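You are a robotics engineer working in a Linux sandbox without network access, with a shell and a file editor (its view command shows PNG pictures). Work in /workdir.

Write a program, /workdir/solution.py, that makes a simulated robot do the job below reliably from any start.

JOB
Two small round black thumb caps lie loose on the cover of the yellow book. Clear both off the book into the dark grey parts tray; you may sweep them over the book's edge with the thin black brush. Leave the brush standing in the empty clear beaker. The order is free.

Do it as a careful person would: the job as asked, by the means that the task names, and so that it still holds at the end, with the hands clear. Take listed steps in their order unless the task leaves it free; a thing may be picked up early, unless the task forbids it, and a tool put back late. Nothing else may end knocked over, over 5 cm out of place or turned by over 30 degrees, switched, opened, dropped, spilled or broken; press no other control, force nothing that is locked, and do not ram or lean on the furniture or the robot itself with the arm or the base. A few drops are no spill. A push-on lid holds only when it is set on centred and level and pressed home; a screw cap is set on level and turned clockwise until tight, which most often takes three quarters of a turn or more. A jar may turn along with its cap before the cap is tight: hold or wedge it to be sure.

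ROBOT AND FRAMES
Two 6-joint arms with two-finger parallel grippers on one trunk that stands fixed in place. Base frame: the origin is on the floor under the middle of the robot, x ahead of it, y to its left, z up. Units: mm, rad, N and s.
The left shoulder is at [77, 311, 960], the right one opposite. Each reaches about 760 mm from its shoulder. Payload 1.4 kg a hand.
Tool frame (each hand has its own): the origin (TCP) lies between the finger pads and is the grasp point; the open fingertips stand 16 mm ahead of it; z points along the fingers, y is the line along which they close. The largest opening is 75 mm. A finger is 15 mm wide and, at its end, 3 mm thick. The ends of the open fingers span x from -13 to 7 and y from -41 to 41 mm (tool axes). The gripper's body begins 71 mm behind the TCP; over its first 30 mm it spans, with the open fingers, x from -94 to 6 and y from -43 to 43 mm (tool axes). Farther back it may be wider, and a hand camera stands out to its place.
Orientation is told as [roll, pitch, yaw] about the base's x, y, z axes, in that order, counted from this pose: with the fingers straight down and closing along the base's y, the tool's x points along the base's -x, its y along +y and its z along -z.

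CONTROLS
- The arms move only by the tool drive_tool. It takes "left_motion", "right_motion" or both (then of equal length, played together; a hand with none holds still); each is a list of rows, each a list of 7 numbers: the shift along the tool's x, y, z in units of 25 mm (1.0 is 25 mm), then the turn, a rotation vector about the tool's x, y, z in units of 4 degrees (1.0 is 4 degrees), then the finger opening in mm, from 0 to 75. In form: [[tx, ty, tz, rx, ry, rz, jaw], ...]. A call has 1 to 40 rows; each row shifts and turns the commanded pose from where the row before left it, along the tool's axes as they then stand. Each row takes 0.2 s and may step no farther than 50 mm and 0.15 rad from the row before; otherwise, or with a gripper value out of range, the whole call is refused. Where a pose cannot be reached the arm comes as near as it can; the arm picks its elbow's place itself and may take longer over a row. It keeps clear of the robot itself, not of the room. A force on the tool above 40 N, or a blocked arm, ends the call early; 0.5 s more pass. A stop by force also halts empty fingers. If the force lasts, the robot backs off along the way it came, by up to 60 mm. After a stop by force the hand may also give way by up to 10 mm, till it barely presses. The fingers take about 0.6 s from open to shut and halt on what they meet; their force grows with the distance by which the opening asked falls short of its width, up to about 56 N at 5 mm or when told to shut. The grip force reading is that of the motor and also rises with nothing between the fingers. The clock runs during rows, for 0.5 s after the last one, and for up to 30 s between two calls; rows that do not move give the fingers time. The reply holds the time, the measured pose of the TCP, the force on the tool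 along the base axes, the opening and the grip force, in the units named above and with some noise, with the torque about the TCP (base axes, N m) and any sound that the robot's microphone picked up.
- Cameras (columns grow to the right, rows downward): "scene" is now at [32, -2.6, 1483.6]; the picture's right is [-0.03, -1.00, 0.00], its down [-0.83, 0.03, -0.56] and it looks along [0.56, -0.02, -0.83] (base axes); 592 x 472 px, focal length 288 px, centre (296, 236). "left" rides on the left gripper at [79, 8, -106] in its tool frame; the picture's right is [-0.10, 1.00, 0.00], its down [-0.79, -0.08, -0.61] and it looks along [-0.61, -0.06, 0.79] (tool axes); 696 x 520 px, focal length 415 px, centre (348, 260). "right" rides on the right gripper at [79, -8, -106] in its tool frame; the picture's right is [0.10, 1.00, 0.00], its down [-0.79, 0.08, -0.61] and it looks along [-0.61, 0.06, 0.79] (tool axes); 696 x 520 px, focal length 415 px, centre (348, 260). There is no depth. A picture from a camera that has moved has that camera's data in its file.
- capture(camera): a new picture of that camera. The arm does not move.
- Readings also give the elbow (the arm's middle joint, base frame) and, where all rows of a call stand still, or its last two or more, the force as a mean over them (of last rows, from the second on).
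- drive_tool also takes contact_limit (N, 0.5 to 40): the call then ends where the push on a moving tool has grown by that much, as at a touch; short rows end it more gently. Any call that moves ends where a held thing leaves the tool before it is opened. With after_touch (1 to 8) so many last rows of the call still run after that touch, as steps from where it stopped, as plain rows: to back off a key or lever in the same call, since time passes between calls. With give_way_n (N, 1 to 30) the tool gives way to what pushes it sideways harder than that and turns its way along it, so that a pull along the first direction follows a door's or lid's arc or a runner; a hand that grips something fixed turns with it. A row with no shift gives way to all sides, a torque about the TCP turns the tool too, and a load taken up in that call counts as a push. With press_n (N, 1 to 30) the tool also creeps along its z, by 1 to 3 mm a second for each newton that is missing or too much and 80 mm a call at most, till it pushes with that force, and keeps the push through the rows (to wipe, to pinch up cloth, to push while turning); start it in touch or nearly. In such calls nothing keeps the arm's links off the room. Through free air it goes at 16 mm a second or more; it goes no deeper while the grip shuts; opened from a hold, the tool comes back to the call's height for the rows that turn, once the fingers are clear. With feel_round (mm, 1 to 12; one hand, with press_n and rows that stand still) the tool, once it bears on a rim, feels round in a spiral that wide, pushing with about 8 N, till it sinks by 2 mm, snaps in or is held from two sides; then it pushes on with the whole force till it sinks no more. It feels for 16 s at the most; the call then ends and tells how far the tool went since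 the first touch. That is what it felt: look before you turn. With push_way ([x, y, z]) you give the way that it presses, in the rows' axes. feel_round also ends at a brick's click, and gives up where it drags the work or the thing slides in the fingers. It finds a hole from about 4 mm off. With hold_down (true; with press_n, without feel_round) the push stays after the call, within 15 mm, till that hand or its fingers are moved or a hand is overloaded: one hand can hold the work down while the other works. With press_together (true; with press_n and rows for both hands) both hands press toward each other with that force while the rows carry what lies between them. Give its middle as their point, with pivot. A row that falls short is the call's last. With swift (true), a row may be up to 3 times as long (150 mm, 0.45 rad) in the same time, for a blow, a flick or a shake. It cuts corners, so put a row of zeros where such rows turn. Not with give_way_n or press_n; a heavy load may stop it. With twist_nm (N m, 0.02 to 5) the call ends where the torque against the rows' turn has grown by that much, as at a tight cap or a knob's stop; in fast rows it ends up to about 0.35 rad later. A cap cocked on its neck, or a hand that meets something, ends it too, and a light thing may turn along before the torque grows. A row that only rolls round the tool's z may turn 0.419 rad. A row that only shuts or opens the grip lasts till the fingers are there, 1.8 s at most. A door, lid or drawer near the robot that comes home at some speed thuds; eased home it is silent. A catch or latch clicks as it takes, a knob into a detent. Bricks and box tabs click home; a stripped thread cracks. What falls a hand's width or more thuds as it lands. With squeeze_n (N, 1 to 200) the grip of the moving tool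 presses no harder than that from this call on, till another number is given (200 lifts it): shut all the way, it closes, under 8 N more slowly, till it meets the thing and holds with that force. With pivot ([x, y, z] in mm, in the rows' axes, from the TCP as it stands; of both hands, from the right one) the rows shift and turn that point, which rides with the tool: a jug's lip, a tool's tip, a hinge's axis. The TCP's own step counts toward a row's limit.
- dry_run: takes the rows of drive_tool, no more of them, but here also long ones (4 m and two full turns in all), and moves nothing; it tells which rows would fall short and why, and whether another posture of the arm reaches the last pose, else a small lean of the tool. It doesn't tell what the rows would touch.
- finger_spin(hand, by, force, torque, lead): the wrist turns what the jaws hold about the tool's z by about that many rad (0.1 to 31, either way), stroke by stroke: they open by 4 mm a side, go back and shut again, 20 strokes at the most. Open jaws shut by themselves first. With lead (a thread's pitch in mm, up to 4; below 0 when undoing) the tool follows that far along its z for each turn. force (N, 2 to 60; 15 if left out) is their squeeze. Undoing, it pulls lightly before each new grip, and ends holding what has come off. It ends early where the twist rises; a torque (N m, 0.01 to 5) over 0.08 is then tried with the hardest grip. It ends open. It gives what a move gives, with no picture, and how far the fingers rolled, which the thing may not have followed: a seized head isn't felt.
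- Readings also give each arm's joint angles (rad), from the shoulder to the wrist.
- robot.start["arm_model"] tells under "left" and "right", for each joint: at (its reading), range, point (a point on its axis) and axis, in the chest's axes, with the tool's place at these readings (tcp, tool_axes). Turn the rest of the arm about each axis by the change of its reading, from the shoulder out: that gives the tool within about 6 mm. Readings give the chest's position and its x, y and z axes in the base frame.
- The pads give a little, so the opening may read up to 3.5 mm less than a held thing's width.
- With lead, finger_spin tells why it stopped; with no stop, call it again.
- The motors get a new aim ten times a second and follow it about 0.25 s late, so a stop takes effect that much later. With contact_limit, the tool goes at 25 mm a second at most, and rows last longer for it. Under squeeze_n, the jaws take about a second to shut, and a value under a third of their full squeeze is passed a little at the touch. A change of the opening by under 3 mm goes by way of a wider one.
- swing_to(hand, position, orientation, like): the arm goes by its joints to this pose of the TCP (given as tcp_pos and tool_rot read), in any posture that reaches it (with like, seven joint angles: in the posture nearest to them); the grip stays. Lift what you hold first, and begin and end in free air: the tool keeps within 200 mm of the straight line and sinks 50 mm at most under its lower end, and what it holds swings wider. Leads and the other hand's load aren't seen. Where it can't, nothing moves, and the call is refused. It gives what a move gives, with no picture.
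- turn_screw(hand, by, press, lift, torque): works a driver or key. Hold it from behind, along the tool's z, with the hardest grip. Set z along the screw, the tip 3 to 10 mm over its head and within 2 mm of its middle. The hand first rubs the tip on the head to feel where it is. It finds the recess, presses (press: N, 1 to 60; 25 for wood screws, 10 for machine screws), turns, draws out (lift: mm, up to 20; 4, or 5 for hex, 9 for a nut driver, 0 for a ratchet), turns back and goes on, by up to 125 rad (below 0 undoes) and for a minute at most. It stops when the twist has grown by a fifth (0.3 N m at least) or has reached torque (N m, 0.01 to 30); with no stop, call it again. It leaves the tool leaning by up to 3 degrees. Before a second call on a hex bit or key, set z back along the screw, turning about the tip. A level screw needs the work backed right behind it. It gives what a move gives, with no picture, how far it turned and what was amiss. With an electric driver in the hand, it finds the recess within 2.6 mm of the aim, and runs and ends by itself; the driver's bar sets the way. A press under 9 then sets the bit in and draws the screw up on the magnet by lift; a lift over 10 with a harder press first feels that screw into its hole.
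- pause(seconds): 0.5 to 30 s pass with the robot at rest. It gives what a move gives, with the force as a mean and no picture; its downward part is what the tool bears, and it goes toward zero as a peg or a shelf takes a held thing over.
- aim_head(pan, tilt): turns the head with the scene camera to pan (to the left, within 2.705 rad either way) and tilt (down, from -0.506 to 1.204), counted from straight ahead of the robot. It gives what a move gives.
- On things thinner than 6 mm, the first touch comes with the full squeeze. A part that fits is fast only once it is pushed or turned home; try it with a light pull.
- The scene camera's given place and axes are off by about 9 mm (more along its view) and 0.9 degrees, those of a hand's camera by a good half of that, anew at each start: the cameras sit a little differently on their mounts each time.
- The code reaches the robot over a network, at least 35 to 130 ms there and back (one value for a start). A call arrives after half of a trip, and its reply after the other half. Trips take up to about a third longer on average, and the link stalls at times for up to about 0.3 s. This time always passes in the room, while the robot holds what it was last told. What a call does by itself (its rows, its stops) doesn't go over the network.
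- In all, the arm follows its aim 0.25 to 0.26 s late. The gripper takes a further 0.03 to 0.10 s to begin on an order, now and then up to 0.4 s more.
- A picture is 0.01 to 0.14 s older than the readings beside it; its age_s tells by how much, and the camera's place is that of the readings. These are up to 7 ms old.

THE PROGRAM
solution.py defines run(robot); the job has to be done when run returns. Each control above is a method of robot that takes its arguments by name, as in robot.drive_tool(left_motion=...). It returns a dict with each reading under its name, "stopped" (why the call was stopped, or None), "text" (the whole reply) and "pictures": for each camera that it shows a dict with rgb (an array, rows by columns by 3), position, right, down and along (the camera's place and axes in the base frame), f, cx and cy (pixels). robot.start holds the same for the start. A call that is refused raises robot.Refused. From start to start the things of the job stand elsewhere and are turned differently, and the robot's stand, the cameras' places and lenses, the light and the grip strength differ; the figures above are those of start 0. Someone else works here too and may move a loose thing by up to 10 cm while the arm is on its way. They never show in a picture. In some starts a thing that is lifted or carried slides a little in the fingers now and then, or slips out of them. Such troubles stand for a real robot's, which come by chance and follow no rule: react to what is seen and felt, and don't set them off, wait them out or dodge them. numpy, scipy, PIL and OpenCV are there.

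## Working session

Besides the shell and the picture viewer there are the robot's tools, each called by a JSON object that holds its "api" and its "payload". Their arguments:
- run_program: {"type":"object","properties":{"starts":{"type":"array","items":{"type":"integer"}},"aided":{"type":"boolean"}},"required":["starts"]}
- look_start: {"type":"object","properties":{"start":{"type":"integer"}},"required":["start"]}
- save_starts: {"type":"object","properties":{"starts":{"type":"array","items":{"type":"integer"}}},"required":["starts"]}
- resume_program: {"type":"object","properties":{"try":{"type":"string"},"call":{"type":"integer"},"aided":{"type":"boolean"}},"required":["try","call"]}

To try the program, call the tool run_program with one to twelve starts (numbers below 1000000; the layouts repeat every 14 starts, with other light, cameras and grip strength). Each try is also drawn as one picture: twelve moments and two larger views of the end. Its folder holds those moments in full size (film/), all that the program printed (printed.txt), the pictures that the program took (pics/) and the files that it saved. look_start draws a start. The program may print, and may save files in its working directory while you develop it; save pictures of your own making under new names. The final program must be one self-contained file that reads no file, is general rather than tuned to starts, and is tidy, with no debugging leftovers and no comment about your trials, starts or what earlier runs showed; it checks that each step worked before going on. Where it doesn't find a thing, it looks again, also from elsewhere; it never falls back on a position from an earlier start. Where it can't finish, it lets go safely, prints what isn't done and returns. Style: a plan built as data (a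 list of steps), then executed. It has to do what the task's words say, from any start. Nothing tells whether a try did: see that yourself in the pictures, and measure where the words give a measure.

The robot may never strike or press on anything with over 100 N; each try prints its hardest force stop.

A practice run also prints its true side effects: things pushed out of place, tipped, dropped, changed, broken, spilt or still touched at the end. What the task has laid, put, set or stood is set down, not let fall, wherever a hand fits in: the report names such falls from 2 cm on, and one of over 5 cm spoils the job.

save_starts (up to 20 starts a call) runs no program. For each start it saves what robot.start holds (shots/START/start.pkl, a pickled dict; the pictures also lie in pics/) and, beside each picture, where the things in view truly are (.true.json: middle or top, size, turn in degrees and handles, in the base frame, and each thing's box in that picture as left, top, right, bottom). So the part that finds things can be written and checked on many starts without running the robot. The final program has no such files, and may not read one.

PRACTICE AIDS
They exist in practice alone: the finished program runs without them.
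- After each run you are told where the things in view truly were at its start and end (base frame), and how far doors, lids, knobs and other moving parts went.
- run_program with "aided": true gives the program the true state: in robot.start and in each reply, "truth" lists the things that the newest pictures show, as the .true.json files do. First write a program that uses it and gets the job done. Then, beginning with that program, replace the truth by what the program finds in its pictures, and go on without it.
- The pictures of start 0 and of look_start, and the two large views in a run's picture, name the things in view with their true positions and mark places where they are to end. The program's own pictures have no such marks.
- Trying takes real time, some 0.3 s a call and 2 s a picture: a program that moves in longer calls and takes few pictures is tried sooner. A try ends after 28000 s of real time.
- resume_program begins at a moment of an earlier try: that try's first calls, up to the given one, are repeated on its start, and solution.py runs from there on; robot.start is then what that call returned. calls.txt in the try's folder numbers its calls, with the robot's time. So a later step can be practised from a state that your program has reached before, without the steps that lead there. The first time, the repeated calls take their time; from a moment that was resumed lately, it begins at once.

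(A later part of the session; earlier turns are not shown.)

View /workdir/pics/montr.png

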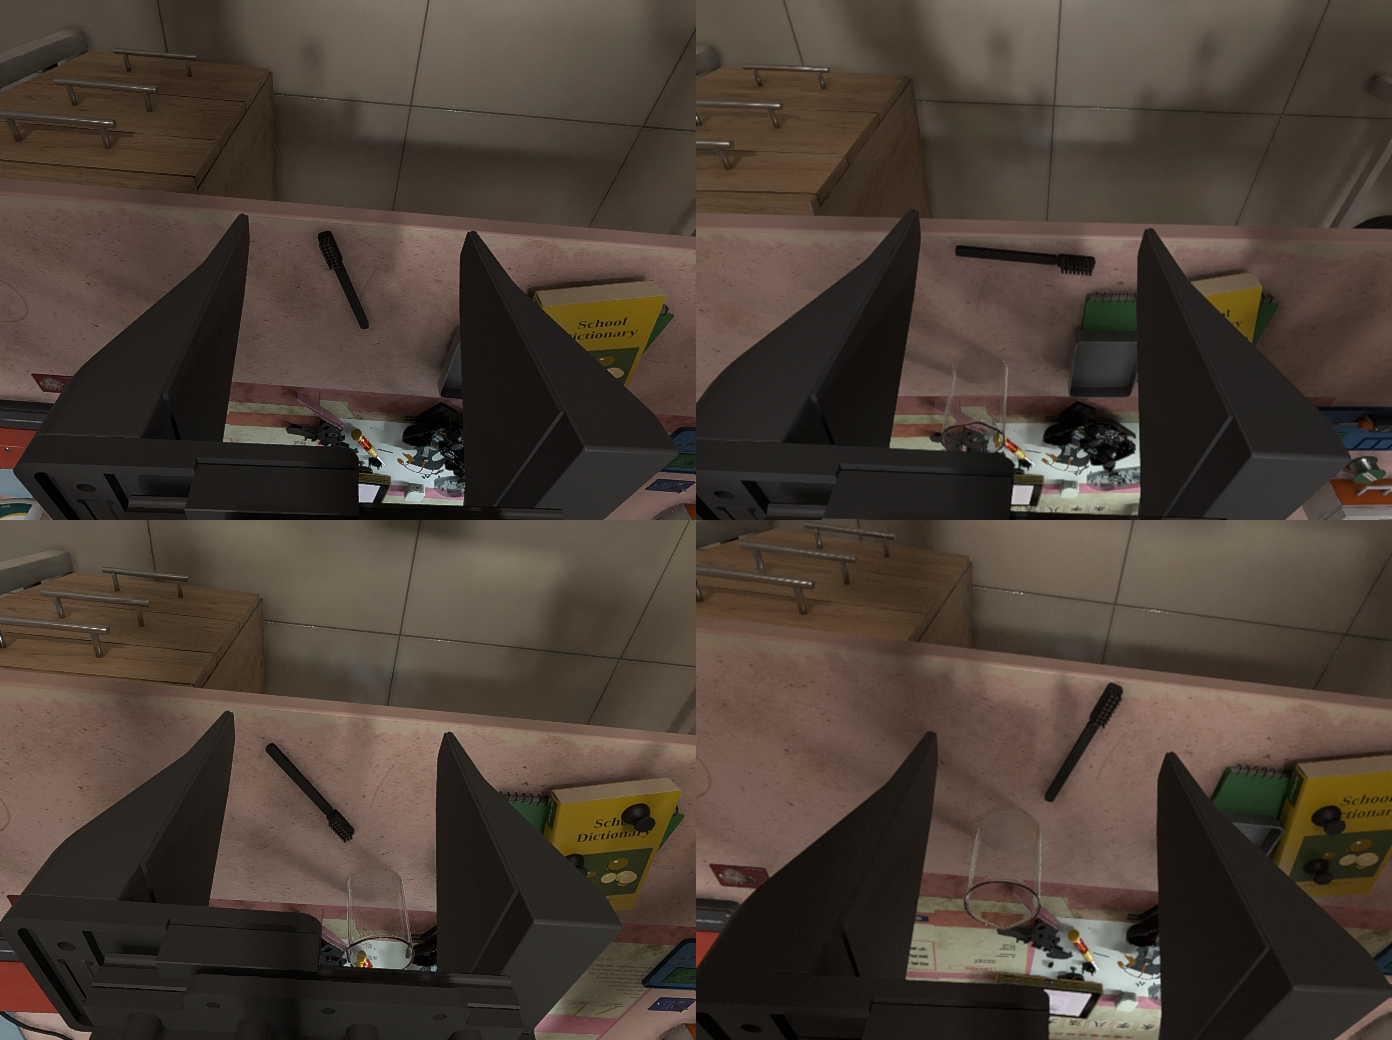

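```bash
mkdir -p /workdir/dev; cd /workdir; cat > dev/kin0.py <<'EOF'
import pickle, numpy as np
from scipy.spatial.transform import Rotation as Rot
np.set_printoptions(precision=3,suppress=True,linewidth=160)
def fk(m,q):
    R=np.eye(3); p=np.zeros(3); pts=[];axs=[]
    for i in range(7):
        a=np.array(m['axis'][i]); c=np.array(m['point'][i])
        pts.append(R@c+p); axs.append(R@a)
        if np.linalg.norm(a)<.5: continue
        Ri=Rot.from_rotvec(a/np.linalg.norm(a)*(q[i]-m['at'][i])).as_matrix()
        p=p+R@(c-Ri@c); R=R@Ri
    return R@np.array(m['tcp'])+p, R@np.array(m['tool_axes']).T, np.array(pts), np.array(axs)
if __name__=='__main__':
  for s in (0,1,2):
    d=pickle.load(open(f'shots/{s}/start.pkl','rb'))
    for h in ('left','right'):
        m=d['arm_model'][h]
        p,R,pts,axs=fk(m,[0,0,0,np.pi/2,0,np.pi/2,0])
        print(s,h,p,R.ravel()); 
        if s==0: print(pts); print(axs)
EOF
python3 dev/kin0.py; python3 -c "
from PIL import Image
a=Image.open('/workdir/shots/7/pics/000_right.png').crop((250,200,400,340)).resize((750,700),Image.BICUBIC)
b=Image.open('/workdir/shots/10/pics/000_right.png').crop((560,250,696,390)).resize((680,700),Image.BICUBIC)
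W=Image.new('RGB',(1430,700));W.paste(a,(0,0));W.paste(b,(750,0));W=W.point(lambda v:int(255*(v/255)**.55));W.save('/workdir/pics/z.png')"
```

```text
0 left [565.341 299.958 279.973] [-0.  0.  1. -0.  1. -0. -1. -0. -0.]
[[ 60.    300.    -40.9  ]
 [ 79.942 299.969   0.   ]
 [ 79.942 299.969   0.   ]
 [ 80.045 299.99  263.97 ]
 [324.974 299.957 324.009]
 [398.968 299.977 363.588]
 [434.278 299.94  324.026]]
[[ 0.  0. -1.]
 [ 0.  1.  0.]
 [ 0.  0.  0.]
 [ 0.  1. -0.]
 [ 0.  1. -0.]
 [ 0. -0.  1.]
 [-1.  0.  0.]]
0 right [ 565.321 -299.975  279.931] [ 0.  0.  1. -0.  1. -0. -1. -0.  0.]
[[  60.    -300.     -40.9  ]
 [  80.019 -300.011    0.   ]
 [  80.019 -300.011    0.   ]
 [  80.014 -300.02   264.018]
 [ 325.034 -299.951  323.982]
 [ 399.062 -300.01   363.459]
 [ 434.336 -300.018  323.986]]
[[ 0.  0.  1.]
 [ 0.  1.  0.]
 [ 0.  0.  0.]
 [ 0.  1.  0.]
 [ 0.  1.  0.]
 [ 0. -0. -1.]
 [ 1. -0.  0.]]
1 left [565.265 299.998 280.035] [-0.  0.  1. -0.  1. -0. -1.  0. -0.]
1 right [ 565.209 -300.043  280.018] [ 0.  0.  1. -0.  1. -0. -1. -0. -0.]
2 left [565.255 300.021 279.97 ] [-0. -0.  1. -0.  1.  0. -1. -0.  0.]
2 right [ 565.251 -299.924  280.032] [-0. -0.  1. -0.  1.  0. -1. -0. -0.]
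```

View /workdir/pics/z.png

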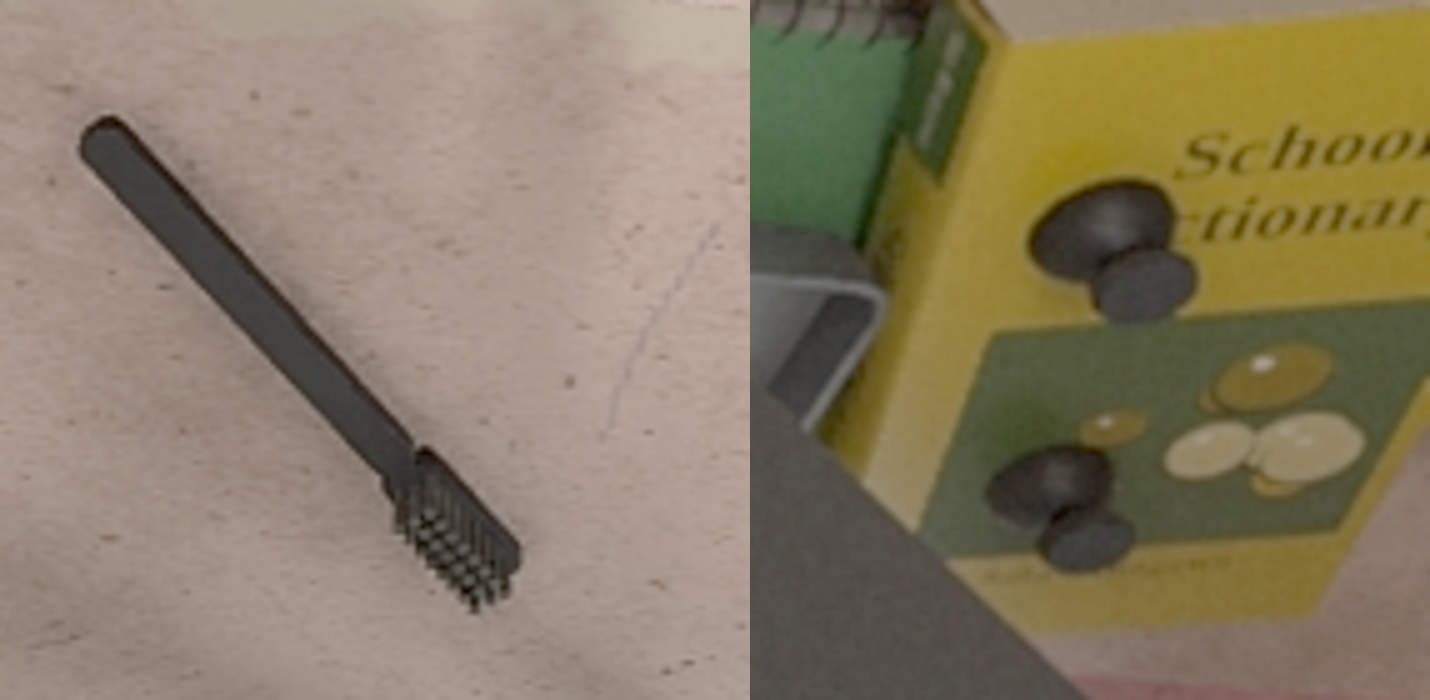

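```bash
cd /workdir; cat > dev/lib0.py <<'EOF'
import numpy as np, pickle
from scipy.spatial.transform import Rotation as Rot
np.set_printoptions(precision=2,suppress=True,linewidth=170)
R0=np.diag([-1.,1,-1])
def rpy2R(r): return Rot.from_euler('xyz',r).as_matrix()@R0
def R2rpy(R): return Rot.from_matrix(R@R0).as_euler('xyz')
def pose(heading,tilt,roll=0):
    return Rot.from_euler('z',heading).as_matrix()@Rot.from_euler('y',-tilt).as_matrix()@R0@Rot.from_euler('z',roll).as_matrix()
LO=np.array([-2.583,-1.536,0,0.035,-1.536,0.035,-2.059]);HI=np.array([3.019,2.059,0,3.054,1.536,3.107,2.059])
def ik(hand,p,R):
    s=1 if hand=='left' else -1
    W=np.asarray(p)-166.3*R[:,2]-44*R[:,0]-np.array([60,300*s,960.])
    az=np.arctan2(W[1],W[0]); u=np.array([np.cos(az),np.sin(az),0]); n=np.array([-np.sin(az),np.cos(az),0])
    z=R[:,2]; yaw=np.arcsin(np.clip(z@n,-1,1)); pitch=np.arctan2(-z[2],z@u)
    r=W@u-20-74*np.cos(pitch); h=W[2]+74*np.sin(pitch); d=np.hypot(r,h)
    L1,L2=264,np.hypot(245,60); off=np.arctan2(60,245)
    if d>L1+L2-.01: return None,d
    a=np.arccos(np.clip((L1*L1+d*d-L2*L2)/(2*L1*d),-1,1)); e=np.arccos(np.clip((L1*L1+L2*L2-d*d)/(2*L1*L2),-1,1))
    q2=np.pi/2-np.arctan2(h,r)-a; q4=np.pi-e+off
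    q5=pitch-q2-(q4-np.pi/2)
    dn=-np.sin(pitch)*u-np.cos(pitch)*np.array([0,0,1.])
    roll=np.arctan2(np.cross(dn,R[:,0])@z,dn@R[:,0])
    return np.array([-s*az,q2,0,q4,q5,np.pi/2+s*yaw,-s*roll]),d
if __name__=='__main__':
    from kin0 import fk
    d=pickle.load(open('shots/0/start.pkl','rb'))
    rng=np.random.default_rng(0)
    for h in ('left','right'):
        print(ik(h,d[h+'_tcp_pos'],rpy2R(d[h+'_tool_rot'])),d[h+'_joint angles'])
        for k in range(3):
            q=np.array([0,.6,0,1.2,0,1.57,0])+rng.uniform(-.6,.6,7); q[2]=0
            p,R,_,_=fk(d['arm_model'][h],q); print(q,ik(h,p+[0,0,960],R))
EOF
cd /workdir && PYTHONPATH=dev python3 dev/lib0.py
cat > solution.py <<'EOF'
import sys; sys.path.insert(0,'/workdir/dev')
from lib0 import *
import os,time
def run(robot):
    print(os.getcwd(), [a for a in dir(robot) if not a.startswith('_')])
    def show(tag,r,h='right'):
        print(tag,r['time_s'],r[h+'_tcp_pos'],r[h+'_tool_rot'],r[h+'_force'],r[h+'_width'],r['stopped'],list(r['pictures']))
    show('start',robot.start)
    for k in range(2):
        r=robot.drive_tool(right_motion=[[0,0,0,0,0,0,75]]); show('zero',r)
    print(r['text']); print(r.keys())
    for k in range(4):
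        r=robot.drive_tool(right_motion=[[0,0,-.2,0,0,0,75]]); show('up5',r)
    for k in range(4):
        r=robot.drive_tool(right_motion=[[0,0,.2,0,0,0,75]]); show('down5',r)
    for k in range(4):
        r=robot.drive_tool(right_motion=[[0,-.2,0,0,0,0,75]]); show('y-5',r)
    R=pose(.3,.4); p=[600,-130,950]
    print(R2rpy(R),ik('right',p,R))
    r=robot.swing_to(hand='right',position=p,orientation=list(R2rpy(R))); show('swing',r); print(r['text'])
    for k in range(2):
        r=robot.drive_tool(right_motion=[[0,0,0,0,0,0,75]]); show('zero',r)
    for d in ([0,0,3],[0,0,-3],[3,0,0],[-3,0,0],[0,3,0],[0,-3,0]):
      for k in range(5):
        r=robot.drive_tool(right_motion=[list(R.T@np.array(d)/25)+[0,0,0,75]]); show(str(d),r)
    r=robot.dry_run(right_motion=[[0,0,10,0,0,0,75]]); print(r)
    t=time.time(); r=robot.capture(camera='right'); print(time.time()-t,r.keys(),r['text'])
EOF
```

```text
(array([-0.58 ,  0.085,  0.   ,  1.583,  1.469,  1.584, -0.579]), np.float64(404.25875689448685)) [-0.579, 0.086, 0.0, 1.581, 1.47, 1.585, -0.578]
[0.164 0.324 0.    0.62  0.376 2.065 0.128] (array([0.164, 0.323, 0.   , 0.621, 0.375, 2.065, 0.128]), np.float64(506.9121601200938))
[ 0.275  0.652  0.     1.579 -0.597  1.999 -0.56 ] (array([ 0.275,  0.652,  0.   ,  1.579, -0.597,  1.999, -0.56 ]), np.float64(404.91644593291136))
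[ 0.276  0.211  0.     1.25  -0.24   1.477 -0.566] (array([ 0.276,  0.211,  0.   ,  1.25 , -0.24 ,  1.477, -0.566]), np.float64(451.9180421075903))
(array([0.518, 0.226, 0.   , 1.606, 1.303, 1.567, 0.516]), np.float64(400.6091788429591)) [0.518, 0.229, 0.0, 1.604, 1.306, 1.566, 0.517]
[-0.451  0.805  0.     1.338 -0.14   2.167  0.577] (array([-0.451,  0.805,  0.   ,  1.338, -0.14 ,  2.167,  0.577]), np.float64(440.41197005096086))
[ 0.223  0.781  0.     1.067 -0.438  1.836  0.03 ] (array([ 0.223,  0.781,  0.   ,  1.067, -0.438,  1.836,  0.03 ]), np.float64(472.80933340227983))
[-0.228  0.583  0.     1.721 -0.171  1.656 -0.214] (array([-0.228,  0.583,  0.   ,  1.721, -0.171,  1.656, -0.214]), np.float64(381.1254582209856))
```

{"api": "run_program", "payload": {"starts": [0], "aided": true}}

```text
start 0: the program crashed; ended at 11 s after 15 calls; force stops 0; side effects: none; picture: runs/002_start0/film.png
truly, at the start (base frame, mm): thumb cap middle [630.0, 139.0, 794.0], turned -145.0 degrees; grey parts tray top [680.0, 26.0, 764.0], turned 0.0 degrees; thumb cap middle [689.0, 104.0, 794.0], turned 140.0 degrees; antistatic brush middle [534.0, -116.0, 758.0], turned -63.0 degrees; beaker top [710.0, -121.0, 754.0], turned -128.0 degrees; lab beaker middle [711.0, -120.0, 797.0], turned -128.0 degrees
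truly, at the end (base frame, mm): thumb cap middle [630.0, 139.0, 794.0], turned -145.0 degrees; grey parts tray top [680.0, 26.0, 764.0], turned 0.0 degrees; thumb cap middle [689.0, 104.0, 794.0], turned 140.0 degrees; antistatic brush middle [534.0, -116.0, 758.0], turned -63.0 degrees; beaker top [710.0, -121.0, 754.0], turned -128.0 degrees; lab beaker middle [711.0, -120.0, 797.0], turned -128.0 degrees
dth: 74.9
right_finger_force: 0.0
right_joint angles: [0.518, 0.229, 0.0, 1.604, 1.306, 1.566, 0.517]
right_elbow: [129.0, -260.9, 1216.7]
right joints allow a turn about the tool's z of: [1.571, -2.618]
chest position: [0.2, -0.1, 960.1]
chest axes: [[1.0, 0.0, 0.0], [0.0, 1.0, 0.0], [0.0, 0.0, 1.0]]
head pan, tilt: [-0.035, 0.979]
dict_keys(['stopped', 'text', 'time_s', 'left_tcp_pos', 'left_tool_rot', 'left_force', 'left_mean force', 'left_torque', 'left_width', 'left_finger_force', 'left_joint angles', 'left_elbow', 'right_tcp_pos', 'right_tool_rot', 'right_force', 'right_mean force', 'right_torque', 'right_width', 'right_finger_force', 'right_joint angles', 'right_elbow', "right joints allow a turn about the tool's z of", 'chest position', 'chest axes', 'head pan, tilt', 'truth', 'pictures'])
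up5 2.4 [304.1, -135.4, 974.2] [0.004, 0.002, 0.002] [-1.0, -0.3, -2.6] 74.9 None []
up5 3.2 [304.6, -134.8, 979.3] [0.005, 0.0, 0.002] [-1.8, -0.5, -1.3] 74.9 None []
up5 4.0 [304.7, -134.7, 984.8] [0.005, 0.0, 0.002] [-1.7, -1.6, -3.1] 74.9 None []
up5 4.8 [304.8, -135.2, 990.0] [0.007, -0.002, 0.0] [1.1, 1.0, -0.4] 74.9 None []
down5 5.6 [305.0, -133.9, 987.9] [0.007, -0.004, 0.004] [-0.4, -1.6, -0.1] 74.9 None []
down5 6.4 [304.7, -134.8, 982.9] [0.007, -0.002, 0.002] [1.8, 0.4, 1.3] 74.9 None []
down5 7.2 [305.0, -134.4, 978.1] [0.007, -0.004, 0.002] [1.9, 0.3, 1.5] 74.9 None []
down5 8.0 [305.3, -135.0, 973.0] [0.007, -0.002, 0.0] [-1.9, -0.7, -0.1] 74.9 None []
y-5 8.7 [304.0, -137.7, 970.2] [0.002, 0.005, 0.0] [2.3, 2.9, 1.0] 74.9 None []
y-5 9.5 [305.1, -142.9, 970.1] [0.003, 0.005, 0.0] [2.5, 2.2, 1.1] 74.9 None []
y-5 10.3 [305.0, -147.6, 969.5] [0.002, 0.007, 0.0] [3.3, 2.4, 1.4] 74.9 None []
y-5 11.1 [305.3, -152.6, 969.6] [0.002, 0.007, 0.0] [4.2, 2.2, 1.0] 74.9 None []
[ 0.  -0.4  0.3] (None, np.float64(543.4351008375922))
Traceback (most recent call last):
  File "solution.py", line 20, in run
    r=robot.swing_to(hand='right',position=p,orientation=list(R2rpy(R))); show('swing',r); print(r['text'])
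Refused: it found no way there; nothing moved
```

```bash
cd /workdir; head -12 runs/002_start0/printed.txt; ls -R runs/002_start0 | head -30; sed -i 's/p=\[600,-130,950\]/p=[540,-130,920]/' solution.py
```

```text
/workdir/runs/002_start0 ['Refused', 'start']
start 0.0 [305.1, -134.6, 971.5] [0.007, -0.004, 0.002] [0.4, 0.6, 0.0] 74.9 None ['scene', 'right', 'left']
zero 0.8 [305.2, -134.6, 971.5] [0.007, -0.004, 0.002] [0.8, 0.7, -0.1] 74.9 None []
zero 1.6 [305.2, -134.6, 971.5] [0.007, -0.004, 0.002] [0.6, 0.4, 0.7] 74.9 None []
time_s: 1.6
left_tcp_pos: [260.0, 462.6, 1018.9]
left_tool_rot: [0.014, 0.003, 0.002]
left_force: [-0.9, 0.5, 0.8]
left_mean force: [0.05, -0.18, -0.08]
left_torque: [-0.02, -0.05, -0.01]
left_width: 74.9
left_finger_force: 0.1
runs/002_start0:
calls.txt
film
film.png
pics
printed.txt
solution.py

runs/002_start0/film:
00_0s.png
01_0s.png
02_6s.png
03_6s.png
04_6s.png
05_6s.png
06_11s.png
07_11s.png
08_11s.png
09_11s.png
10_11s.png
11_11s.png

runs/002_start0/pics:
000_left.json
000_left.png
000_right.json
000_right.png
000_scene.json
000_scene.png
```

{"api": "run_program", "payload": {"starts": [0], "aided": true}}

```text
start 0: the program ran to its end; ended at 38 s after 49 calls; force stops 0; side effects: none; picture: runs/003_start0/film.png
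truly, at the start (base frame, mm): thumb cap middle [630.0, 139.0, 794.0], turned -145.0 degrees; grey parts tray top [680.0, 26.0, 764.0], turned 0.0 degrees; thumb cap middle [689.0, 104.0, 794.0], turned 140.0 degrees; antistatic brush middle [534.0, -116.0, 758.0], turned -63.0 degrees; beaker top [710.0, -121.0, 754.0], turned -128.0 degrees; lab beaker middle [711.0, -120.0, 797.0], turned -128.0 degrees
truly, at the end (base frame, mm): thumb cap middle [630.0, 139.0, 794.0], turned -145.0 degrees; grey parts tray top [680.0, 26.0, 764.0], turned 0.0 degrees; thumb cap middle [689.0, 104.0, 794.0], turned 140.0 degrees; antistatic brush middle [534.0, -116.0, 758.0], turned -63.0 degrees; beaker top [710.0, -121.0, 754.0], turned -128.0 degrees; lab beaker middle [711.0, -120.0, 797.0], turned -128.0 degrees; parts tray middle [680.0, 26.0, 771.0], turned 0.0 degrees; notebook middle [650.0, 100.0, 756.0], turned 0.0 degrees; paperback middle [634.0, 124.0, 774.0], turned 171.0 degrees; pair of tweezers middle [832.0, -149.0, 755.0], turned -134.0 degrees; tweezer leg middle [828.0, -162.0, 755.0], turned to -0.0 degrees (shut 0.0, open 4.0); worn battery pack middle [818.0, 5.0, 753.0], turned -34.0 degrees; thumb stick middle [826.0, 30.0, 782.0], turned to -0.0 degrees (shut 0.0, open 20.0); ribbon cable middle [854.0, 7.0, 777.0], turned to 0.1 degrees (shut 0.0, open 50.0); ribbon loop middle [871.0, -3.0, 781.0], turned to -0.0 degrees (shut 0.0, open 50.0); inner frame middle [893.0, -143.0, 757.0], turned -123.0 degrees
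truly, parts that move: tweezer leg turns from 0 (shut) to 4 (open) degrees: -0 at the start, -0 to -0 on the way, -0 at the end; thumb stick turns from 0 (shut) to 20 (open) degrees: -0 at the start, -0 to -0 on the way, -0 at the end; ribbon cable turns from 0 (shut) to 50 (open) degrees: 0.1 at the start, 0.1 to 0.1 on the way, 0.1 at the end; ribbon loop turns from 0 (shut) to 50 (open) degrees: -0 at the start, -0 to -0 on the way, -0 at the end
ose from here; it does with the tool turned by [0.07, -0.244, 0.0] rad about the base axes)', 'truth': [{'name': 'thumb cap', 'centre': [630.0, 139.0, 794.0], 'size': [25.0, 25.0, 18.0], 'yaw': -145.0, 'tilt': 0, 'foot_top_z': [785.0, 803.0]}, {'name': 'grey parts tray', 'top': [680.0, 26.0, 764.0], 'size': [100.0, 70.0], 'yaw': 0.0}, {'name': 'thumb cap', 'centre': [689.0, 104.0, 794.0], 'size': [25.0, 25.0, 18.0], 'yaw': 140.0, 'tilt': 0, 'foot_top_z': [785.0, 803.0]}, {'name': 'antistatic brush', 'centre': [534.0, -116.0, 758.0], 'size': [138.0, 14.0, 17.0], 'yaw': -63.0, 'tilt': 0, 'foot_top_z': [750.0, 767.0]}, {'name': 'beaker', 'top': [710.0, -121.0, 754.0], 'size': [47.0, 47.0], 'yaw': -128.0}, {'name': 'lab beaker', 'centre': [711.0, -120.0, 797.0], 'size': [75.0, 71.0, 95.0], 'yaw': -128.0, 'tilt': 0, 'foot_top_z': [750.0, 845.0]}, {'name': 'parts tray', 'centre': [680.0, 26.0, 771.0], 'size': [110.0, 80.0, 16.0], 'yaw': 0.0, 'tilt': 0, 'foot_top_z': [763.0, 779.0]}, {'name': 'notebook', 'centre': [650.0, 100.0, 756.0], 'size': [155.0, 210.0, 13.0], 'yaw': 0.0, 'tilt': 0, 'foot_top_z': [750.0, 763.0]}, {'name': 'paperback', 'centre': [634.0, 124.0, 774.0], 'size': [22.0, 112.0, 178.0], 'yaw': 171.0, 'tilt': 90, 'foot_top_z': [763.0, 785.0]}, {'name': 'pair of tweezers', 'centre': [832.0, -149.0, 755.0], 'size': [114.0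, 3.0, 10.0], 'yaw': -134.0, 'tilt': 0, 'foot_top_z': [750.0, 760.0]}, {'name': 'tweezer leg', 'centre': [828.0, -162.0, 755.0], 'moves': 'turns', 'axis': [0.0, 0.0, 1.0], 'pivot': [793.0, -191.0, 755.0], 'now': -0.0, 'shut_open': [0.0, 4.0]}, {'name': 'worn battery pack', 'centre': [818.0, 5.0, 753.0], 'size': [53.0, 35.0, 7.0], 'yaw': -34.0, 'tilt': 0, 'foot_top_z': [750.0, 757.0]}, {'name': 'thumb stick', 'centre': [826.0, 30.0, 782.0], 'moves': 'turns', 'axis': [0.6, 0.8, 0.01], 'pivot': [827.0, 29.0, 777.0], 'now': -0.0, 'shut_open': [0.0, 20.0]}, {'name': 'ribbon cable', 'centre': [854.0, 7.0, 777.0], 'moves': 'turns', 'axis': [0.6, 0.8, 0.01], 'pivot': [850.0, 12.0, 770.0], 'now': 0.1, 'shut_open': [0.0, 50.0]}, {'name': 'ribbon loop', 'centre': [871.0, -3.0, 781.0], 'moves': 'turns', 'axis': [-0.2, -0.98, -0.01], 'pivot': [859.0, -2.0, 780.0], 'now': -0.0, 'shut_open': [0.0, 50.0]}, {'name': 'inner frame', 'centre': [893.0, -143.0, 757.0], 'size': [125.0, 64.0, 14.0], 'yaw': -123.0, 'tilt': 0, 'foot_top_z': [750.0, 765.0]}], 'pictures': {}}
1.1743676662445068 dict_keys(['stopped', 'text', 'taken', 'truth', 'pictures']) taken
```

```bash
cd /workdir; d=$(ls -d runs/* | tail -1); echo $d; tail -n +38 $d/printed.txt | cut -c1-900; cat $d/calls.txt | head -20
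```

```text
runs/003_start0
y-5 9.5 [304.9, -142.4, 970.0] [0.001, 0.007, 0.0] [2.8, 2.3, 1.4] 74.9 None []
y-5 10.3 [305.2, -147.9, 969.6] [0.001, 0.007, -0.002] [3.6, 2.3, -0.1] 74.9 None []
y-5 11.1 [304.4, -153.0, 969.4] [0.001, 0.007, 0.0] [3.2, 2.3, 1.8] 74.9 None []
[ 0.  -0.4  0.3] (array([0.34, 0.77, 0.  , 1.  , 0.97, 1.59, 0.04]), np.float64(479.2378924107124))
swing 12.3 [538.6, -127.9, 923.7] [0.01, -0.403, 0.297] [-10.5, -4.0, -3.8] 74.9 None []
time_s: 12.3
left_tcp_pos: [260.0, 462.6, 1018.9]
left_tool_rot: [0.014, 0.003, 0.002]
left_force: [0.3, -0.6, 0.3]
left_torque: [0.02, 0.04, -0.01]
left_width: 74.9
left_finger_force: 0.0
left_joint angles: [-0.579, 0.086, 0.0, 1.581, 1.47, 1.585, -0.578]
left_elbow: [96.2, 323.0, 1222.9]
right_tcp_pos: [538.6, -127.9, 923.7]
right_tool_rot: [0.01, -0.403, 0.297]
right_force: [-10.5, -4.0, -3.8]
right_torque: [0.07, -0.06, -0.02]
right_width: 74.9
right_finger_force: 0.1
right_joint angles: [0.344, 0.764, 0.0, 1.0, 0.972, 1.58, 0.044]
right_elbow: [250.9, -231.9, 1149.9]
chest position: [0.2, -0.1, 960.1]
chest axes: [[1.0, 0.0, 0.0], [0.0, 1.0, 0.0], [0.0, 0.0, 1.0]]
head pan, tilt: [-0.035, 0.979]
zero 13.1 [539.0, -127.5, 924.1] [0.01, -0.407, 0.297] [0.2, 0.4, 0.8] 74.9 None []
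zero 13.9 [539.0, -127.5, 924.1] [0.01, -0.407, 0.297] [0.1, 0.2, 1.1] 74.9 None []
[0, 0, 3] 14.7 [538.7, -127.7, 924.8] [0.011, -0.405, 0.297] [-6.9, -2.4, -2.1] 74.9 None []
[0, 0, 3] 15.5 [539.5, -127.8, 928.9] [0.011, -0.408, 0.297] [-7.1, -2.9, -1.9] 74.9 None []
[0, 0, 3] 16.3 [539.0, -127.4, 931.3] [0.011, -0.407, 0.297] [-10.0, -2.9, -2.6] 74.9 None []
[0, 0, 3] 17.1 [539.5, -127.6, 935.9] [0.011, -0.41, 0.297] [-7.9, -0.9, -1.7] 74.9 None []
[0, 0, 3] 17.9 [540.1, -127.8, 938.8] [0.011, -0.41, 0.297] [-4.8, -2.1, -1.9] 74.9 None []
[0, 0, -3] 18.7 [539.7, -127.7, 938.3] [0.011, -0.41, 0.297] [5.6, 1.9, 2.4] 74.9 None []
[0, 0, -3] 19.5 [538.6, -127.6, 932.8] [0.01, -0.403, 0.296] [1.7, 1.2, 0.7] 74.9 None []
[0, 0, -3] 20.3 [538.4, -128.0, 929.2] [0.009, -0.402, 0.297] [0.9, 0.9, 1.5] 74.9 None []
[0, 0, -3] 21.1 [538.9, -128.0, 926.0] [0.01, -0.402, 0.297] [4.2, 1.8, 3.0] 74.9 None []
[0, 0, -3] 21.9 [538.5, -128.1, 922.0] [0.008, -0.4, 0.297] [4.3, 1.3, 1.3] 74.9 None []
[3, 0, 0] 22.6 [540.1, -127.8, 923.0] [0.009, -0.403, 0.297] [-7.4, -3.0, -2.3] 74.9 None []
[3, 0, 0] 23.4 [545.0, -126.7, 923.2] [0.009, -0.411, 0.297] [-13.0, -5.2, -3.9] 74.9 None []
[3, 0, 0] 24.2 [547.8, -127.2, 923.1] [0.009, -0.411, 0.297] [-11.1, -2.7, -3.7] 74.9 None []
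[3, 0, 0] 25.0 [551.4, -127.0, 924.4] [0.007, -0.412, 0.297] [-9.3, -3.1, -1.5] 74.9 None []
[3, 0, 0] 25.8 [553.8, -127.0, 923.3] [0.007, -0.412, 0.297] [-7.5, -2.3, -2.0] 74.9 None []
[-3, 0, 0] 26.6 [551.8, -127.4, 919.5] [0.007, -0.401, 0.298] [3.8, 1.8, 1.2] 74.9 None []
[-3, 0, 0] 27.4 [547.4, -128.8, 913.1] [0.005, -0.384, 0.299] [10.8, 4.1, 1.3] 74.9 None []
[-3, 0, 0] 28.2 [544.6, -129.1, 912.7] [0.005, -0.382, 0.3] [6.3, 2.2, 0.4] 74.9 None []
[-3, 0, 0] 29.0 [541.4, -129.9, 913.3] [0.005, -0.382, 0.3] [10.8, 4.0, 2.8] 74.9 None []
[-3, 0, 0] 29.8 [538.9, -129.9, 913.2] [0.005, -0.38, 0.302] [6.5, 2.9, 0.9] 74.9 None []
[0, 3, 0] 30.6 [538.7, -129.3, 912.9] [0.005, -0.381, 0.3] [5.6, 0.5, 0.7] 74.9 None []
[0, 3, 0] 31.4 [539.1, -124.7, 915.6] [0.005, -0.389, 0.302] [-3.2, -1.6, -2.7] 74.9 None []
[0, 3, 0] 32.2 [539.8, -121.8, 918.5] [0.007, -0.398, 0.302] [-3.2, -1.6, -1.7] 74.9 None []
[0, 3, 0] 33.0 [540.2, -119.0, 920.8] [0.007, -0.403, 0.302] [-4.8, -2.6, -1.6] 74.9 None []
[0, 3, 0] 33.8 [540.9, -115.8, 923.8] [0.007, -0.41, 0.302] [-7.0, -2.9, -1.2] 74.9 None []
[0, -3, 0] 34.6 [541.1, -116.7, 923.9] [0.007, -0.41, 0.3] [1.6, 0.5, 1.4] 74.9 None []
[0, -3, 0] 35.4 [540.3, -119.0, 921.9] [0.007, -0.405, 0.298] [2.2, 1.3, 1.4] 74.9 None []
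[0, -3, 0] 36.2 [539.2, -121.4, 918.8] [0.005, -0.394, 0.298] [3.3, 1.5, 1.2] 74.9 None []
[0, -3, 0] 37.0 [538.5, -124.7, 915.0] [0.004, -0.388, 0.297] [5.2, 2.4, 0.9] 74.9 None []
[0, -3, 0] 37.7 [538.8, -127.3, 914.1] [0.002, -0.386, 0.297] [6.0, 2.6, 1.5] 74.9 None []
{'stopped': None, 'text': 'right hand would fall short: row 1 (row 1: the arm is stretched; short by 41.0 mm and 0.0 rad; no clear posture reaches the last pose from here; it does with the tool turned by [0.07, -0.244, 0.0] rad about the base axes)', 'right hand would fall short': 'row 1 (row 1: the arm is stretched; short by 41.0 mm and 0.0 rad; no clear posture reaches the last pose from here; it does with the tool turned by [0.07, -0.244, 0.0] rad about the base axes)', 'truth': [{'name': 'thumb cap', 'centre': [630.0, 139.0, 794.0], 'size': [25.0, 25.0, 18.0], 'yaw': -145.0, 'tilt': 0, 'foot_top_z': [785.0, 803.0]}, {'name': 'grey parts tray', 'top': [680.0, 26.0, 764.0], 'size': [100.0, 70.0], 'yaw': 0.0}, {'name': 'thumb cap', 'centre': [689.0, 104.0, 794.0], 'size': [25.0, 25.0, 18.0], 'yaw': 140.0, 'tilt': 0, 'foot_top_z': [785.0, 803.0]}, {'name': 'antistatic brush', 'centre': [
1.1743676662445068 dict_keys(['stopped', 'text', 'taken', 'truth', 'pictures']) taken
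1 0.8 s drive_tool
2 1.6 s drive_tool
3 2.4 s drive_tool
4 3.2 s drive_tool
5 4.0 s drive_tool
6 4.8 s drive_tool
7 5.6 s drive_tool
8 6.4 s drive_tool
9 7.2 s drive_tool
10 7.9 s drive_tool
11 8.7 s drive_tool
12 9.5 s drive_tool
13 10.3 s drive_tool
14 11.1 s drive_tool
15 12.3 s swing_to
16 13.1 s drive_tool
17 13.9 s drive_tool
18 14.7 s drive_tool
19 15.5 s drive_tool
20 16.3 s drive_tool
```

```bash
cd /workdir; cat >> dev/lib0.py <<'EOF'

class Arm:
    def __init__(s,robot,hand):
        s.robot=robot; s.h=hand; s.r=robot.start
        s.p=np.array(s.r[hand+'_tcp_pos']); s.R=rpy2R(s.r[hand+'_tool_rot']); s.jaw=75
    def go(s,p,R,jaw=None,step=40,**kw):
        if jaw is not None: s.jaw=jaw
        p=np.array(p,float)
        rv=Rot.from_matrix(s.R.T@R).as_rotvec()
        n=int(max(1,np.ceil(np.linalg.norm(p-s.p)/step),np.ceil(np.linalg.norm(rv)/.12)))
        rows=[];Rc=s.R
        for i in range(n):
            rows.append([*map(float,Rc.T@(p-s.p)/n/25),*map(float,np.degrees(rv)/n/4),s.jaw]); Rc=Rc@Rot.from_rotvec(rv/n).as_matrix()
        s.r=s.robot.drive_tool(**{s.h+'_motion':rows},**kw); s.p=p; s.R=R
        if s.r['stopped']: print('STOP',s.r['stopped'])
        return s.r
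    def meas(s): return np.array(s.r[s.h+'_tcp_pos']),rpy2R(s.r[s.h+'_tool_rot'])
EOF
cat > solution.py <<'EOF'
import sys; sys.path.insert(0,'/workdir/dev')
from lib0 import *
def run(robot):
    log=[]
    T={t['name']:t for t in robot.start['truth']}
    tray=np.array(T['grey parts tray']['top'])
    A={h:Arm(robot,h) for h in ('left','right')}
    def shot(h,cam=None):
        r=robot.pause(seconds=.5); c=robot.capture(camera=cam or h)
        log.append(dict(cam=cam or h,read={k:v for k,v in r.items() if k not in('pictures','truth')},pic=c['pictures'][cam or h],truth=c['truth']))
    park={'left':[260,470,1000],'right':[260,-470,1000]}
    for h in A: A[h].go(park[h],pose(0,0))
    robot.aim_head(pan=0,tilt=.9); shot('left','scene')
    rng=np.random.default_rng(1)
    for h,s in (('right',-1),('left',1)):
        k=0
        while k<14:
            p=np.array([rng.uniform(380,680),rng.uniform(-200,200) if s<0 else rng.uniform(-50,250),rng.uniform(900,1050)])
            look=tray+[0,0 if s<0 else 40,0]+rng.normal(0,30,3)*[1,1,0]
            R=pose(rng.uniform(-1.2,1.2),rng.uniform(-.3,.8),rng.normal(0,.3))
            q,d=ik(h,p,R)
            if q is None or d>510 or (q<LO+.05)[[0,1,3,4,5,6]].any() or (q>HI-.05)[[0,1,3,4,5,6]].any(): continue
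            c=p+R@[79,0,-106]; v=look-c; v/=np.linalg.norm(v)
            if v@R@[-.34,0,.94]<.97: continue
            A[h].go(p,R); shot(h); k+=1
        A[h].go(park[h],pose(0,0))
    pickle.dump(log,open('log.pkl','wb'))
EOF
```

```text
(no output)
```

{"api": "run_program", "payload": {"starts": [0,7,10,12], "aided": true}}

```text
start 0: the program ran to its end; ended at 101 s after 91 calls; force stops 0; side effects: none; picture: runs/004_start0/film.png
truly, at the start (base frame, mm): thumb cap middle [630.0, 139.0, 794.0], turned -145.0 degrees; grey parts tray top [680.0, 26.0, 764.0], turned 0.0 degrees; thumb cap middle [689.0, 104.0, 794.0], turned 140.0 degrees; antistatic brush middle [534.0, -116.0, 758.0], turned -63.0 degrees; beaker top [710.0, -121.0, 754.0], turned -128.0 degrees; lab beaker middle [711.0, -120.0, 797.0], turned -128.0 degrees
truly, at the end (base frame, mm): thumb cap middle [630.0, 139.0, 794.0], turned -145.0 degrees; grey parts tray top [680.0, 26.0, 764.0], turned 0.0 degrees; thumb cap middle [689.0, 104.0, 794.0], turned 140.0 degrees; antistatic brush middle [534.0, -116.0, 758.0], turned -63.0 degrees; beaker top [710.0, -121.0, 754.0], turned -128.0 degrees
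truly, parts that move: thumb stick turns from 0 (shut) to 20 (open) degrees: -0 at the start, -0 to -0 on the way, -0 at the end; ribbon cable turns from 0 (shut) to 50 (open) degrees: 0.1 at the start, 0.1 to 0.1 on the way, 0.1 at the end; ribbon loop turns from 0 (shut) to 50 (open) degrees: -0 at the start, -0 to -0 on the way, -0 at the end; thumb stick turns from 0 (shut) to 20 (open) degrees: -0 at the start, -0 to -0 on the way, -0 at the end; thumb stick turns from 0 (shut) to 20 (open) degrees: -0 at the start, -0 to -0 on the way, -0 at the end; tweezer leg turns from 0 (shut) to 4 (open) degrees: -0 at the start, -0 to -0 on the way, -0 at the end; swivel cap turns from 0 (shut) to 360 (open) degrees: -0 at the start, -0 to -0 on the way, -0 at the end

start 7: the program ran to its end; ended at 98 s after 91 calls; force stops 0; side effects: none; picture: runs/004_start7/film.png
truly, at the start (base frame, mm): thumb cap middle [465.0, 177.0, 794.0], turned 18.0 degrees; grey parts tray top [580.0, 76.0, 764.0], turned 0.0 degrees; thumb cap middle [536.0, 144.0, 794.0], turned -75.0 degrees; antistatic brush middle [496.0, -135.0, 758.0], turned 40.0 degrees; beaker top [634.0, -50.0, 754.0], turned 74.0 degrees; paperback middle [534.0, 174.0, 774.0], turned 172.0 degrees; notebook middle [550.0, 150.0, 756.0], turned 0.0 degrees; parts tray middle [580.0, 76.0, 771.0], turned 0.0 degrees; lab beaker middle [633.0, -52.0, 797.0], turned 74.0 degrees
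truly, at the end (base frame, mm): thumb cap middle [465.0, 177.0, 794.0], turned 18.0 degrees; grey parts tray top [580.0, 76.0, 764.0], turned 0.0 degrees; thumb cap middle [536.0, 144.0, 794.0], turned -75.0 degrees; antistatic brush middle [496.0, -135.0, 758.0], turned 40.0 degrees; beaker top [634.0, -50.0, 754.0], turned 74.0 degrees
truly, parts that move: tweezer leg turns from 0 (shut) to 4 (open) degrees: -0 at the start, -0 to -0 on the way, -0 at the end; thumb stick turns from 0 (shut) to 20 (open) degrees: -0 at the start, -0 to -0 on the way, -0 at the end; ribbon cable turns from 0 (shut) to 50 (open) degrees: 0.1 at the start, 0.1 to 0.1 on the way, 0.1 at the end; ribbon loop turns from 0 (shut) to 50 (open) degrees: -0 at the start, -0 to -0 on the way, -0 at the end; swivel cap turns from 0 (shut) to 360 (open) degrees: -0 at the start, -0 to -0 on the way, -0 at the end; flex contact pad turns from 0 (shut) to 50 (open) degrees: 1.5 at the start, 1.5 to 1.5 on the way, 1.5 at the end; thumb stick turns from 0 (shut) to 20 (open) degrees: -0 at the start, -0 to -0 on the way, -0 at the end; thumb stick turns from 0 (shut) to 20 (open) degrees: -0 at the start, -0 to -0 on the way, -0 at the end

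start 10: the program ran to its end; ended at 92 s after 91 calls; force stops 0; side effects: none; picture: runs/004_start10/film.png
truly, at the start (base frame, mm): thumb cap middle [500.0, 89.0, 794.0], turned 60.0 degrees; grey parts tray top [580.0, 27.0, 764.0], turned 0.0 degrees; thumb cap middle [570.0, 118.0, 794.0], turned 167.0 degrees; antistatic brush middle [476.0, -147.0, 758.0], turned 163.0 degrees; beaker top [595.0, -203.0, 754.0], turned -176.0 degrees; lab beaker middle [597.0, -203.0, 797.0], turned -176.0 degrees; parts tray middle [580.0, 27.0, 771.0], turned 0.0 degrees; notebook middle [550.0, 100.0, 756.0], turned 0.0 degrees; paperback middle [534.0, 124.0, 774.0], turned 172.0 degrees; pair of tweezers middle [732.0, -149.0, 755.0], turned -134.0 degrees; tweezer leg middle [728.0, -161.0, 755.0], turned to -0.0 degrees (shut 0.0, open 4.0)
truly, at the end (base frame, mm): thumb cap middle [500.0, 89.0, 794.0], turned 60.0 degrees; grey parts tray top [580.0, 27.0, 764.0], turned 0.0 degrees; thumb cap middle [570.0, 118.0, 794.0], turned 167.0 degrees; antistatic brush middle [476.0, -147.0, 758.0], turned 163.0 degrees; beaker top [595.0, -203.0, 754.0], turned -176.0 degrees
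truly, parts that move: tweezer leg turns from 0 (shut) to 4 (open) degrees: -0 at the start, -0 to -0 on the way, -0 at the end; ribbon cable turns from 0 (shut) to 50 (open) degrees: 0.1 at the start, 0.1 to 0.1 on the way, 0.1 at the end; ribbon loop turns from 0 (shut) to 50 (open) degrees: -0 at the start, -0 to -0 on the way, -0 at the end; swivel cap turns from 0 (shut) to 360 (open) degrees: -0 at the start, -0 to -0 on the way, -0 at the end; flex contact pad turns from 0 (shut) to 50 (open) degrees: 1.5 at the start, 1.5 to 1.5 on the way, 1.5 at the end; thumb stick turns from 0 (shut) to 20 (open) degrees: -0 at the start, -0 to -0 on the way, -0 at the end; thumb stick turns from 0 (shut) to 20 (open) degrees: -0 at the start, -0 to -0 on the way, -0 at the end; thumb stick turns from 0 (shut) to 20 (open) degrees: -0 at the start, -0 to -0 on the way, -0 at the end

start 12: the program ran to its end; ended at 100 s after 91 calls; force stops 0; side effects: none; picture: runs/004_start12/film.png
truly, at the start (base frame, mm): thumb cap middle [533.0, 43.0, 794.0], turned -114.0 degrees; grey parts tray top [630.0, -24.0, 764.0], turned 0.0 degrees; thumb cap middle [648.0, 121.0, 794.0], turned 118.0 degrees; antistatic brush middle [549.0, -309.0, 758.0], turned -116.0 degrees; beaker top [591.0, -158.0, 754.0], turned 110.0 degrees; lab beaker middle [592.0, -160.0, 797.0], turned 110.0 degrees; paperback middle [584.0, 74.0, 774.0], turned 170.0 degrees; notebook middle [600.0, 50.0, 756.0], turned 0.0 degrees; parts tray middle [630.0, -24.0, 771.0], turned 0.0 degrees
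truly, at the end (base frame, mm): thumb cap middle [533.0, 43.0, 794.0], turned -114.0 degrees; grey parts tray top [630.0, -24.0, 764.0], turned 0.0 degrees; thumb cap middle [648.0, 121.0, 794.0], turned 118.0 degrees; antistatic brush middle [549.0, -309.0, 758.0], turned -116.0 degrees; beaker top [591.0, -158.0, 754.0], turned 110.0 degrees
truly, parts that move: thumb stick turns from 0 (shut) to 20 (open) degrees: -0 at the start, -0 to -0 on the way, -0 at the end; tweezer leg turns from 0 (shut) to 4 (open) degrees: -0 at the start, -0 to -0 on the way, -0 at the end; ribbon cable turns from 0 (shut) to 50 (open) degrees: 0.1 at the start, 0.1 to 0.1 on the way, 0.1 at the end; ribbon loop turns from 0 (shut) to 50 (open) degrees: -0 at the start, -0 to -0 on the way, -0 at the end; flex contact pad turns from 0 (shut) to 50 (open) degrees: 1.5 at the start, 1.5 to 1.5 on the way, 1.5 at the end; swivel cap turns from 0 (shut) to 360 (open) degrees: -0 at the start, -0 to -0 on the way, -0 at the end; thumb stick turns from 0 (shut) to 20 (open) degrees: -0 at the start, -0 to -0 on the way, -0 at the end; thumb stick turns from 0 (shut) to 20 (open) degrees: -0 at the start, -0 to -0 on the way, -0 at the end
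```

```bash
cd /workdir; cat > dev/mont.py <<'EOF'
import numpy as np, cv2
def mont(ims,path,cols=3,scale=1.0,gamma=0.7,labels=None):
    out=[]
    for i,im in enumerate(ims):
        im=np.ascontiguousarray(im)
        if im.ndim==2: im=np.dstack([im]*3)
        im=(255*(im/255.)**gamma).astype(np.uint8)
        if scale!=1: im=cv2.resize(im,None,fx=scale,fy=scale,interpolation=cv2.INTER_AREA if scale<1 else cv2.INTER_CUBIC)
        if labels: cv2.putText(im,str(labels[i]),(4,16),0,.5,(0,255,0),1)
        out.append(im)
    H=max(i.shape[0] for i in out);W=max(i.shape[1] for i in out)
    rows=-(-len(out)//cols); M=np.zeros((rows*H,cols*W,3),np.uint8)
    for i,im in enumerate(out): M[i//cols*H:i//cols*H+im.shape[0],i%cols*W:i%cols*W+im.shape[1]]=im
    cv2.imwrite(path,M[...,::-1])
EOF
PYTHONPATH=dev python3 -c "
import pickle;from mont import *
L=pickle.load(open('runs/004_start0/log.pkl','rb'))
mont([l['pic']['rgb'][::-1,::-1] for l in L[1:10]],'pics/m.png',3,.9)
mont([pickle.load(open(f'runs/004_start{s}/log.pkl','rb'))[0]['pic']['rgb'][120:320,170:440] for s in (0,7,10,12)],'pics/m2.png',2,3)
"
```

```text
Traceback (most recent call last):
  File "<string>", line 2, in <module>
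    import pickle;from mont import *
                  ^^^^^^^^^^^^^^^^^^
  File "/workdir/dev/mont.py", line 1, in <module>
    import numpy as np, cv2
ModuleNotFoundError: No module named 'cv2'
```

View /workdir/pics/m.png

```text
The path /workdir/pics/m.png does not exist. Please provide a valid path.
```

View /workdir/pics/m2.png

```text
The path /workdir/pics/m2.png does not exist. Please provide a valid path.
```

View /workdir/runs/004_start0/film.png

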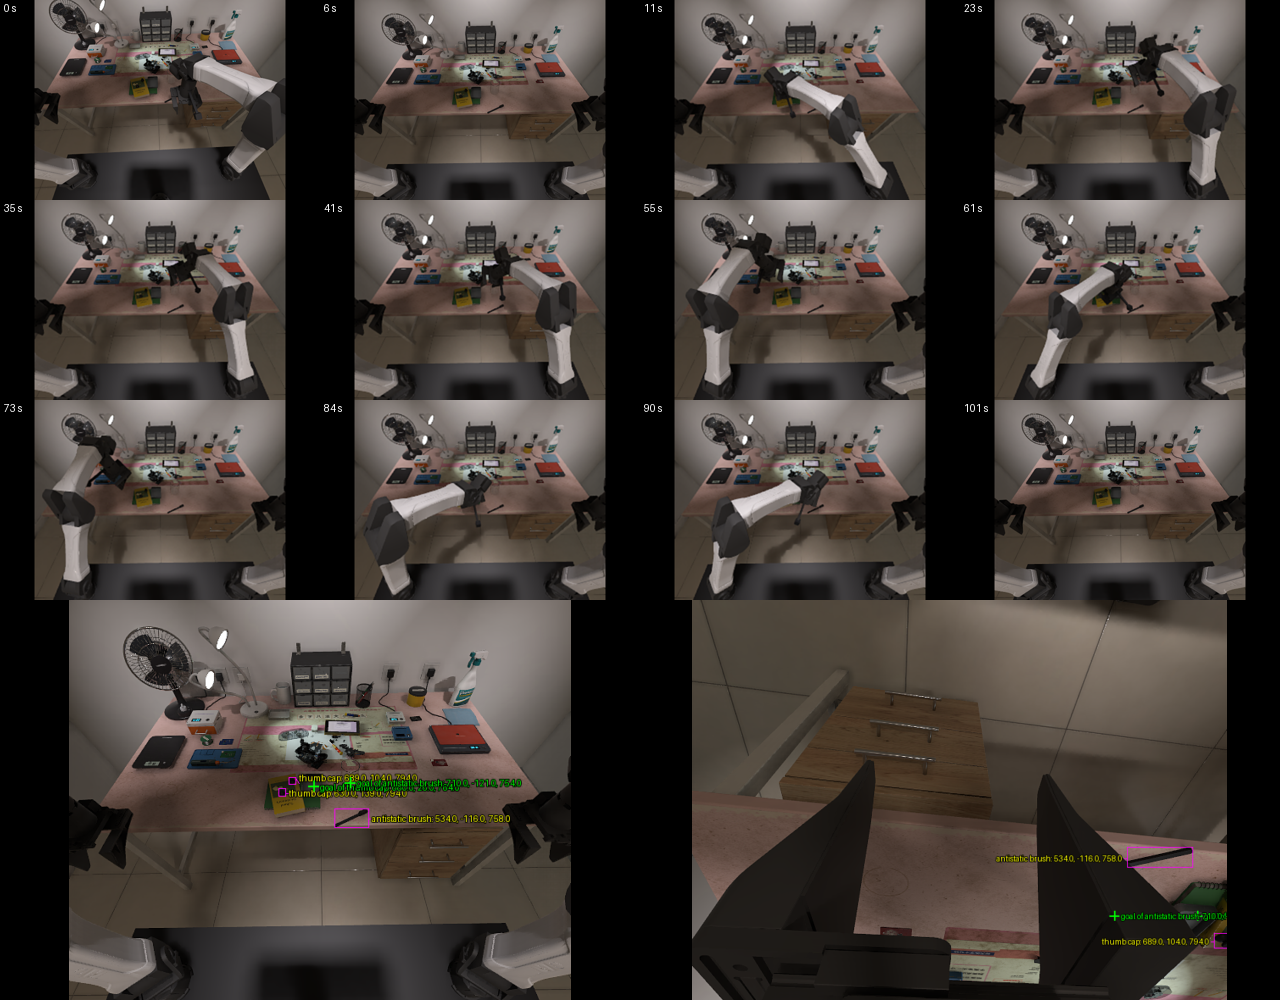

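```bash
cd /workdir; echo $PYTHONPATH; cat > py <<'EOF'
#!/bin/bash
PYTHONPATH=$PYTHONPATH:/workdir/dev:/workdir exec python3 "$@"
EOF
chmod +x py; ./py -c "
import pickle;from mont import *
L=pickle.load(open('runs/004_start0/log.pkl','rb'))
mont([l['pic']['rgb'][::-1,::-1] for l in L[1:10]],'pics/m.png',3,.9)
mont([pickle.load(open(f'runs/004_start{s}/log.pkl','rb'))[0]['pic']['rgb'][120:320,170:440] for s in (0,7,10,12)],'pics/m2.png',2,3)
"
```

```text
(no output)
```

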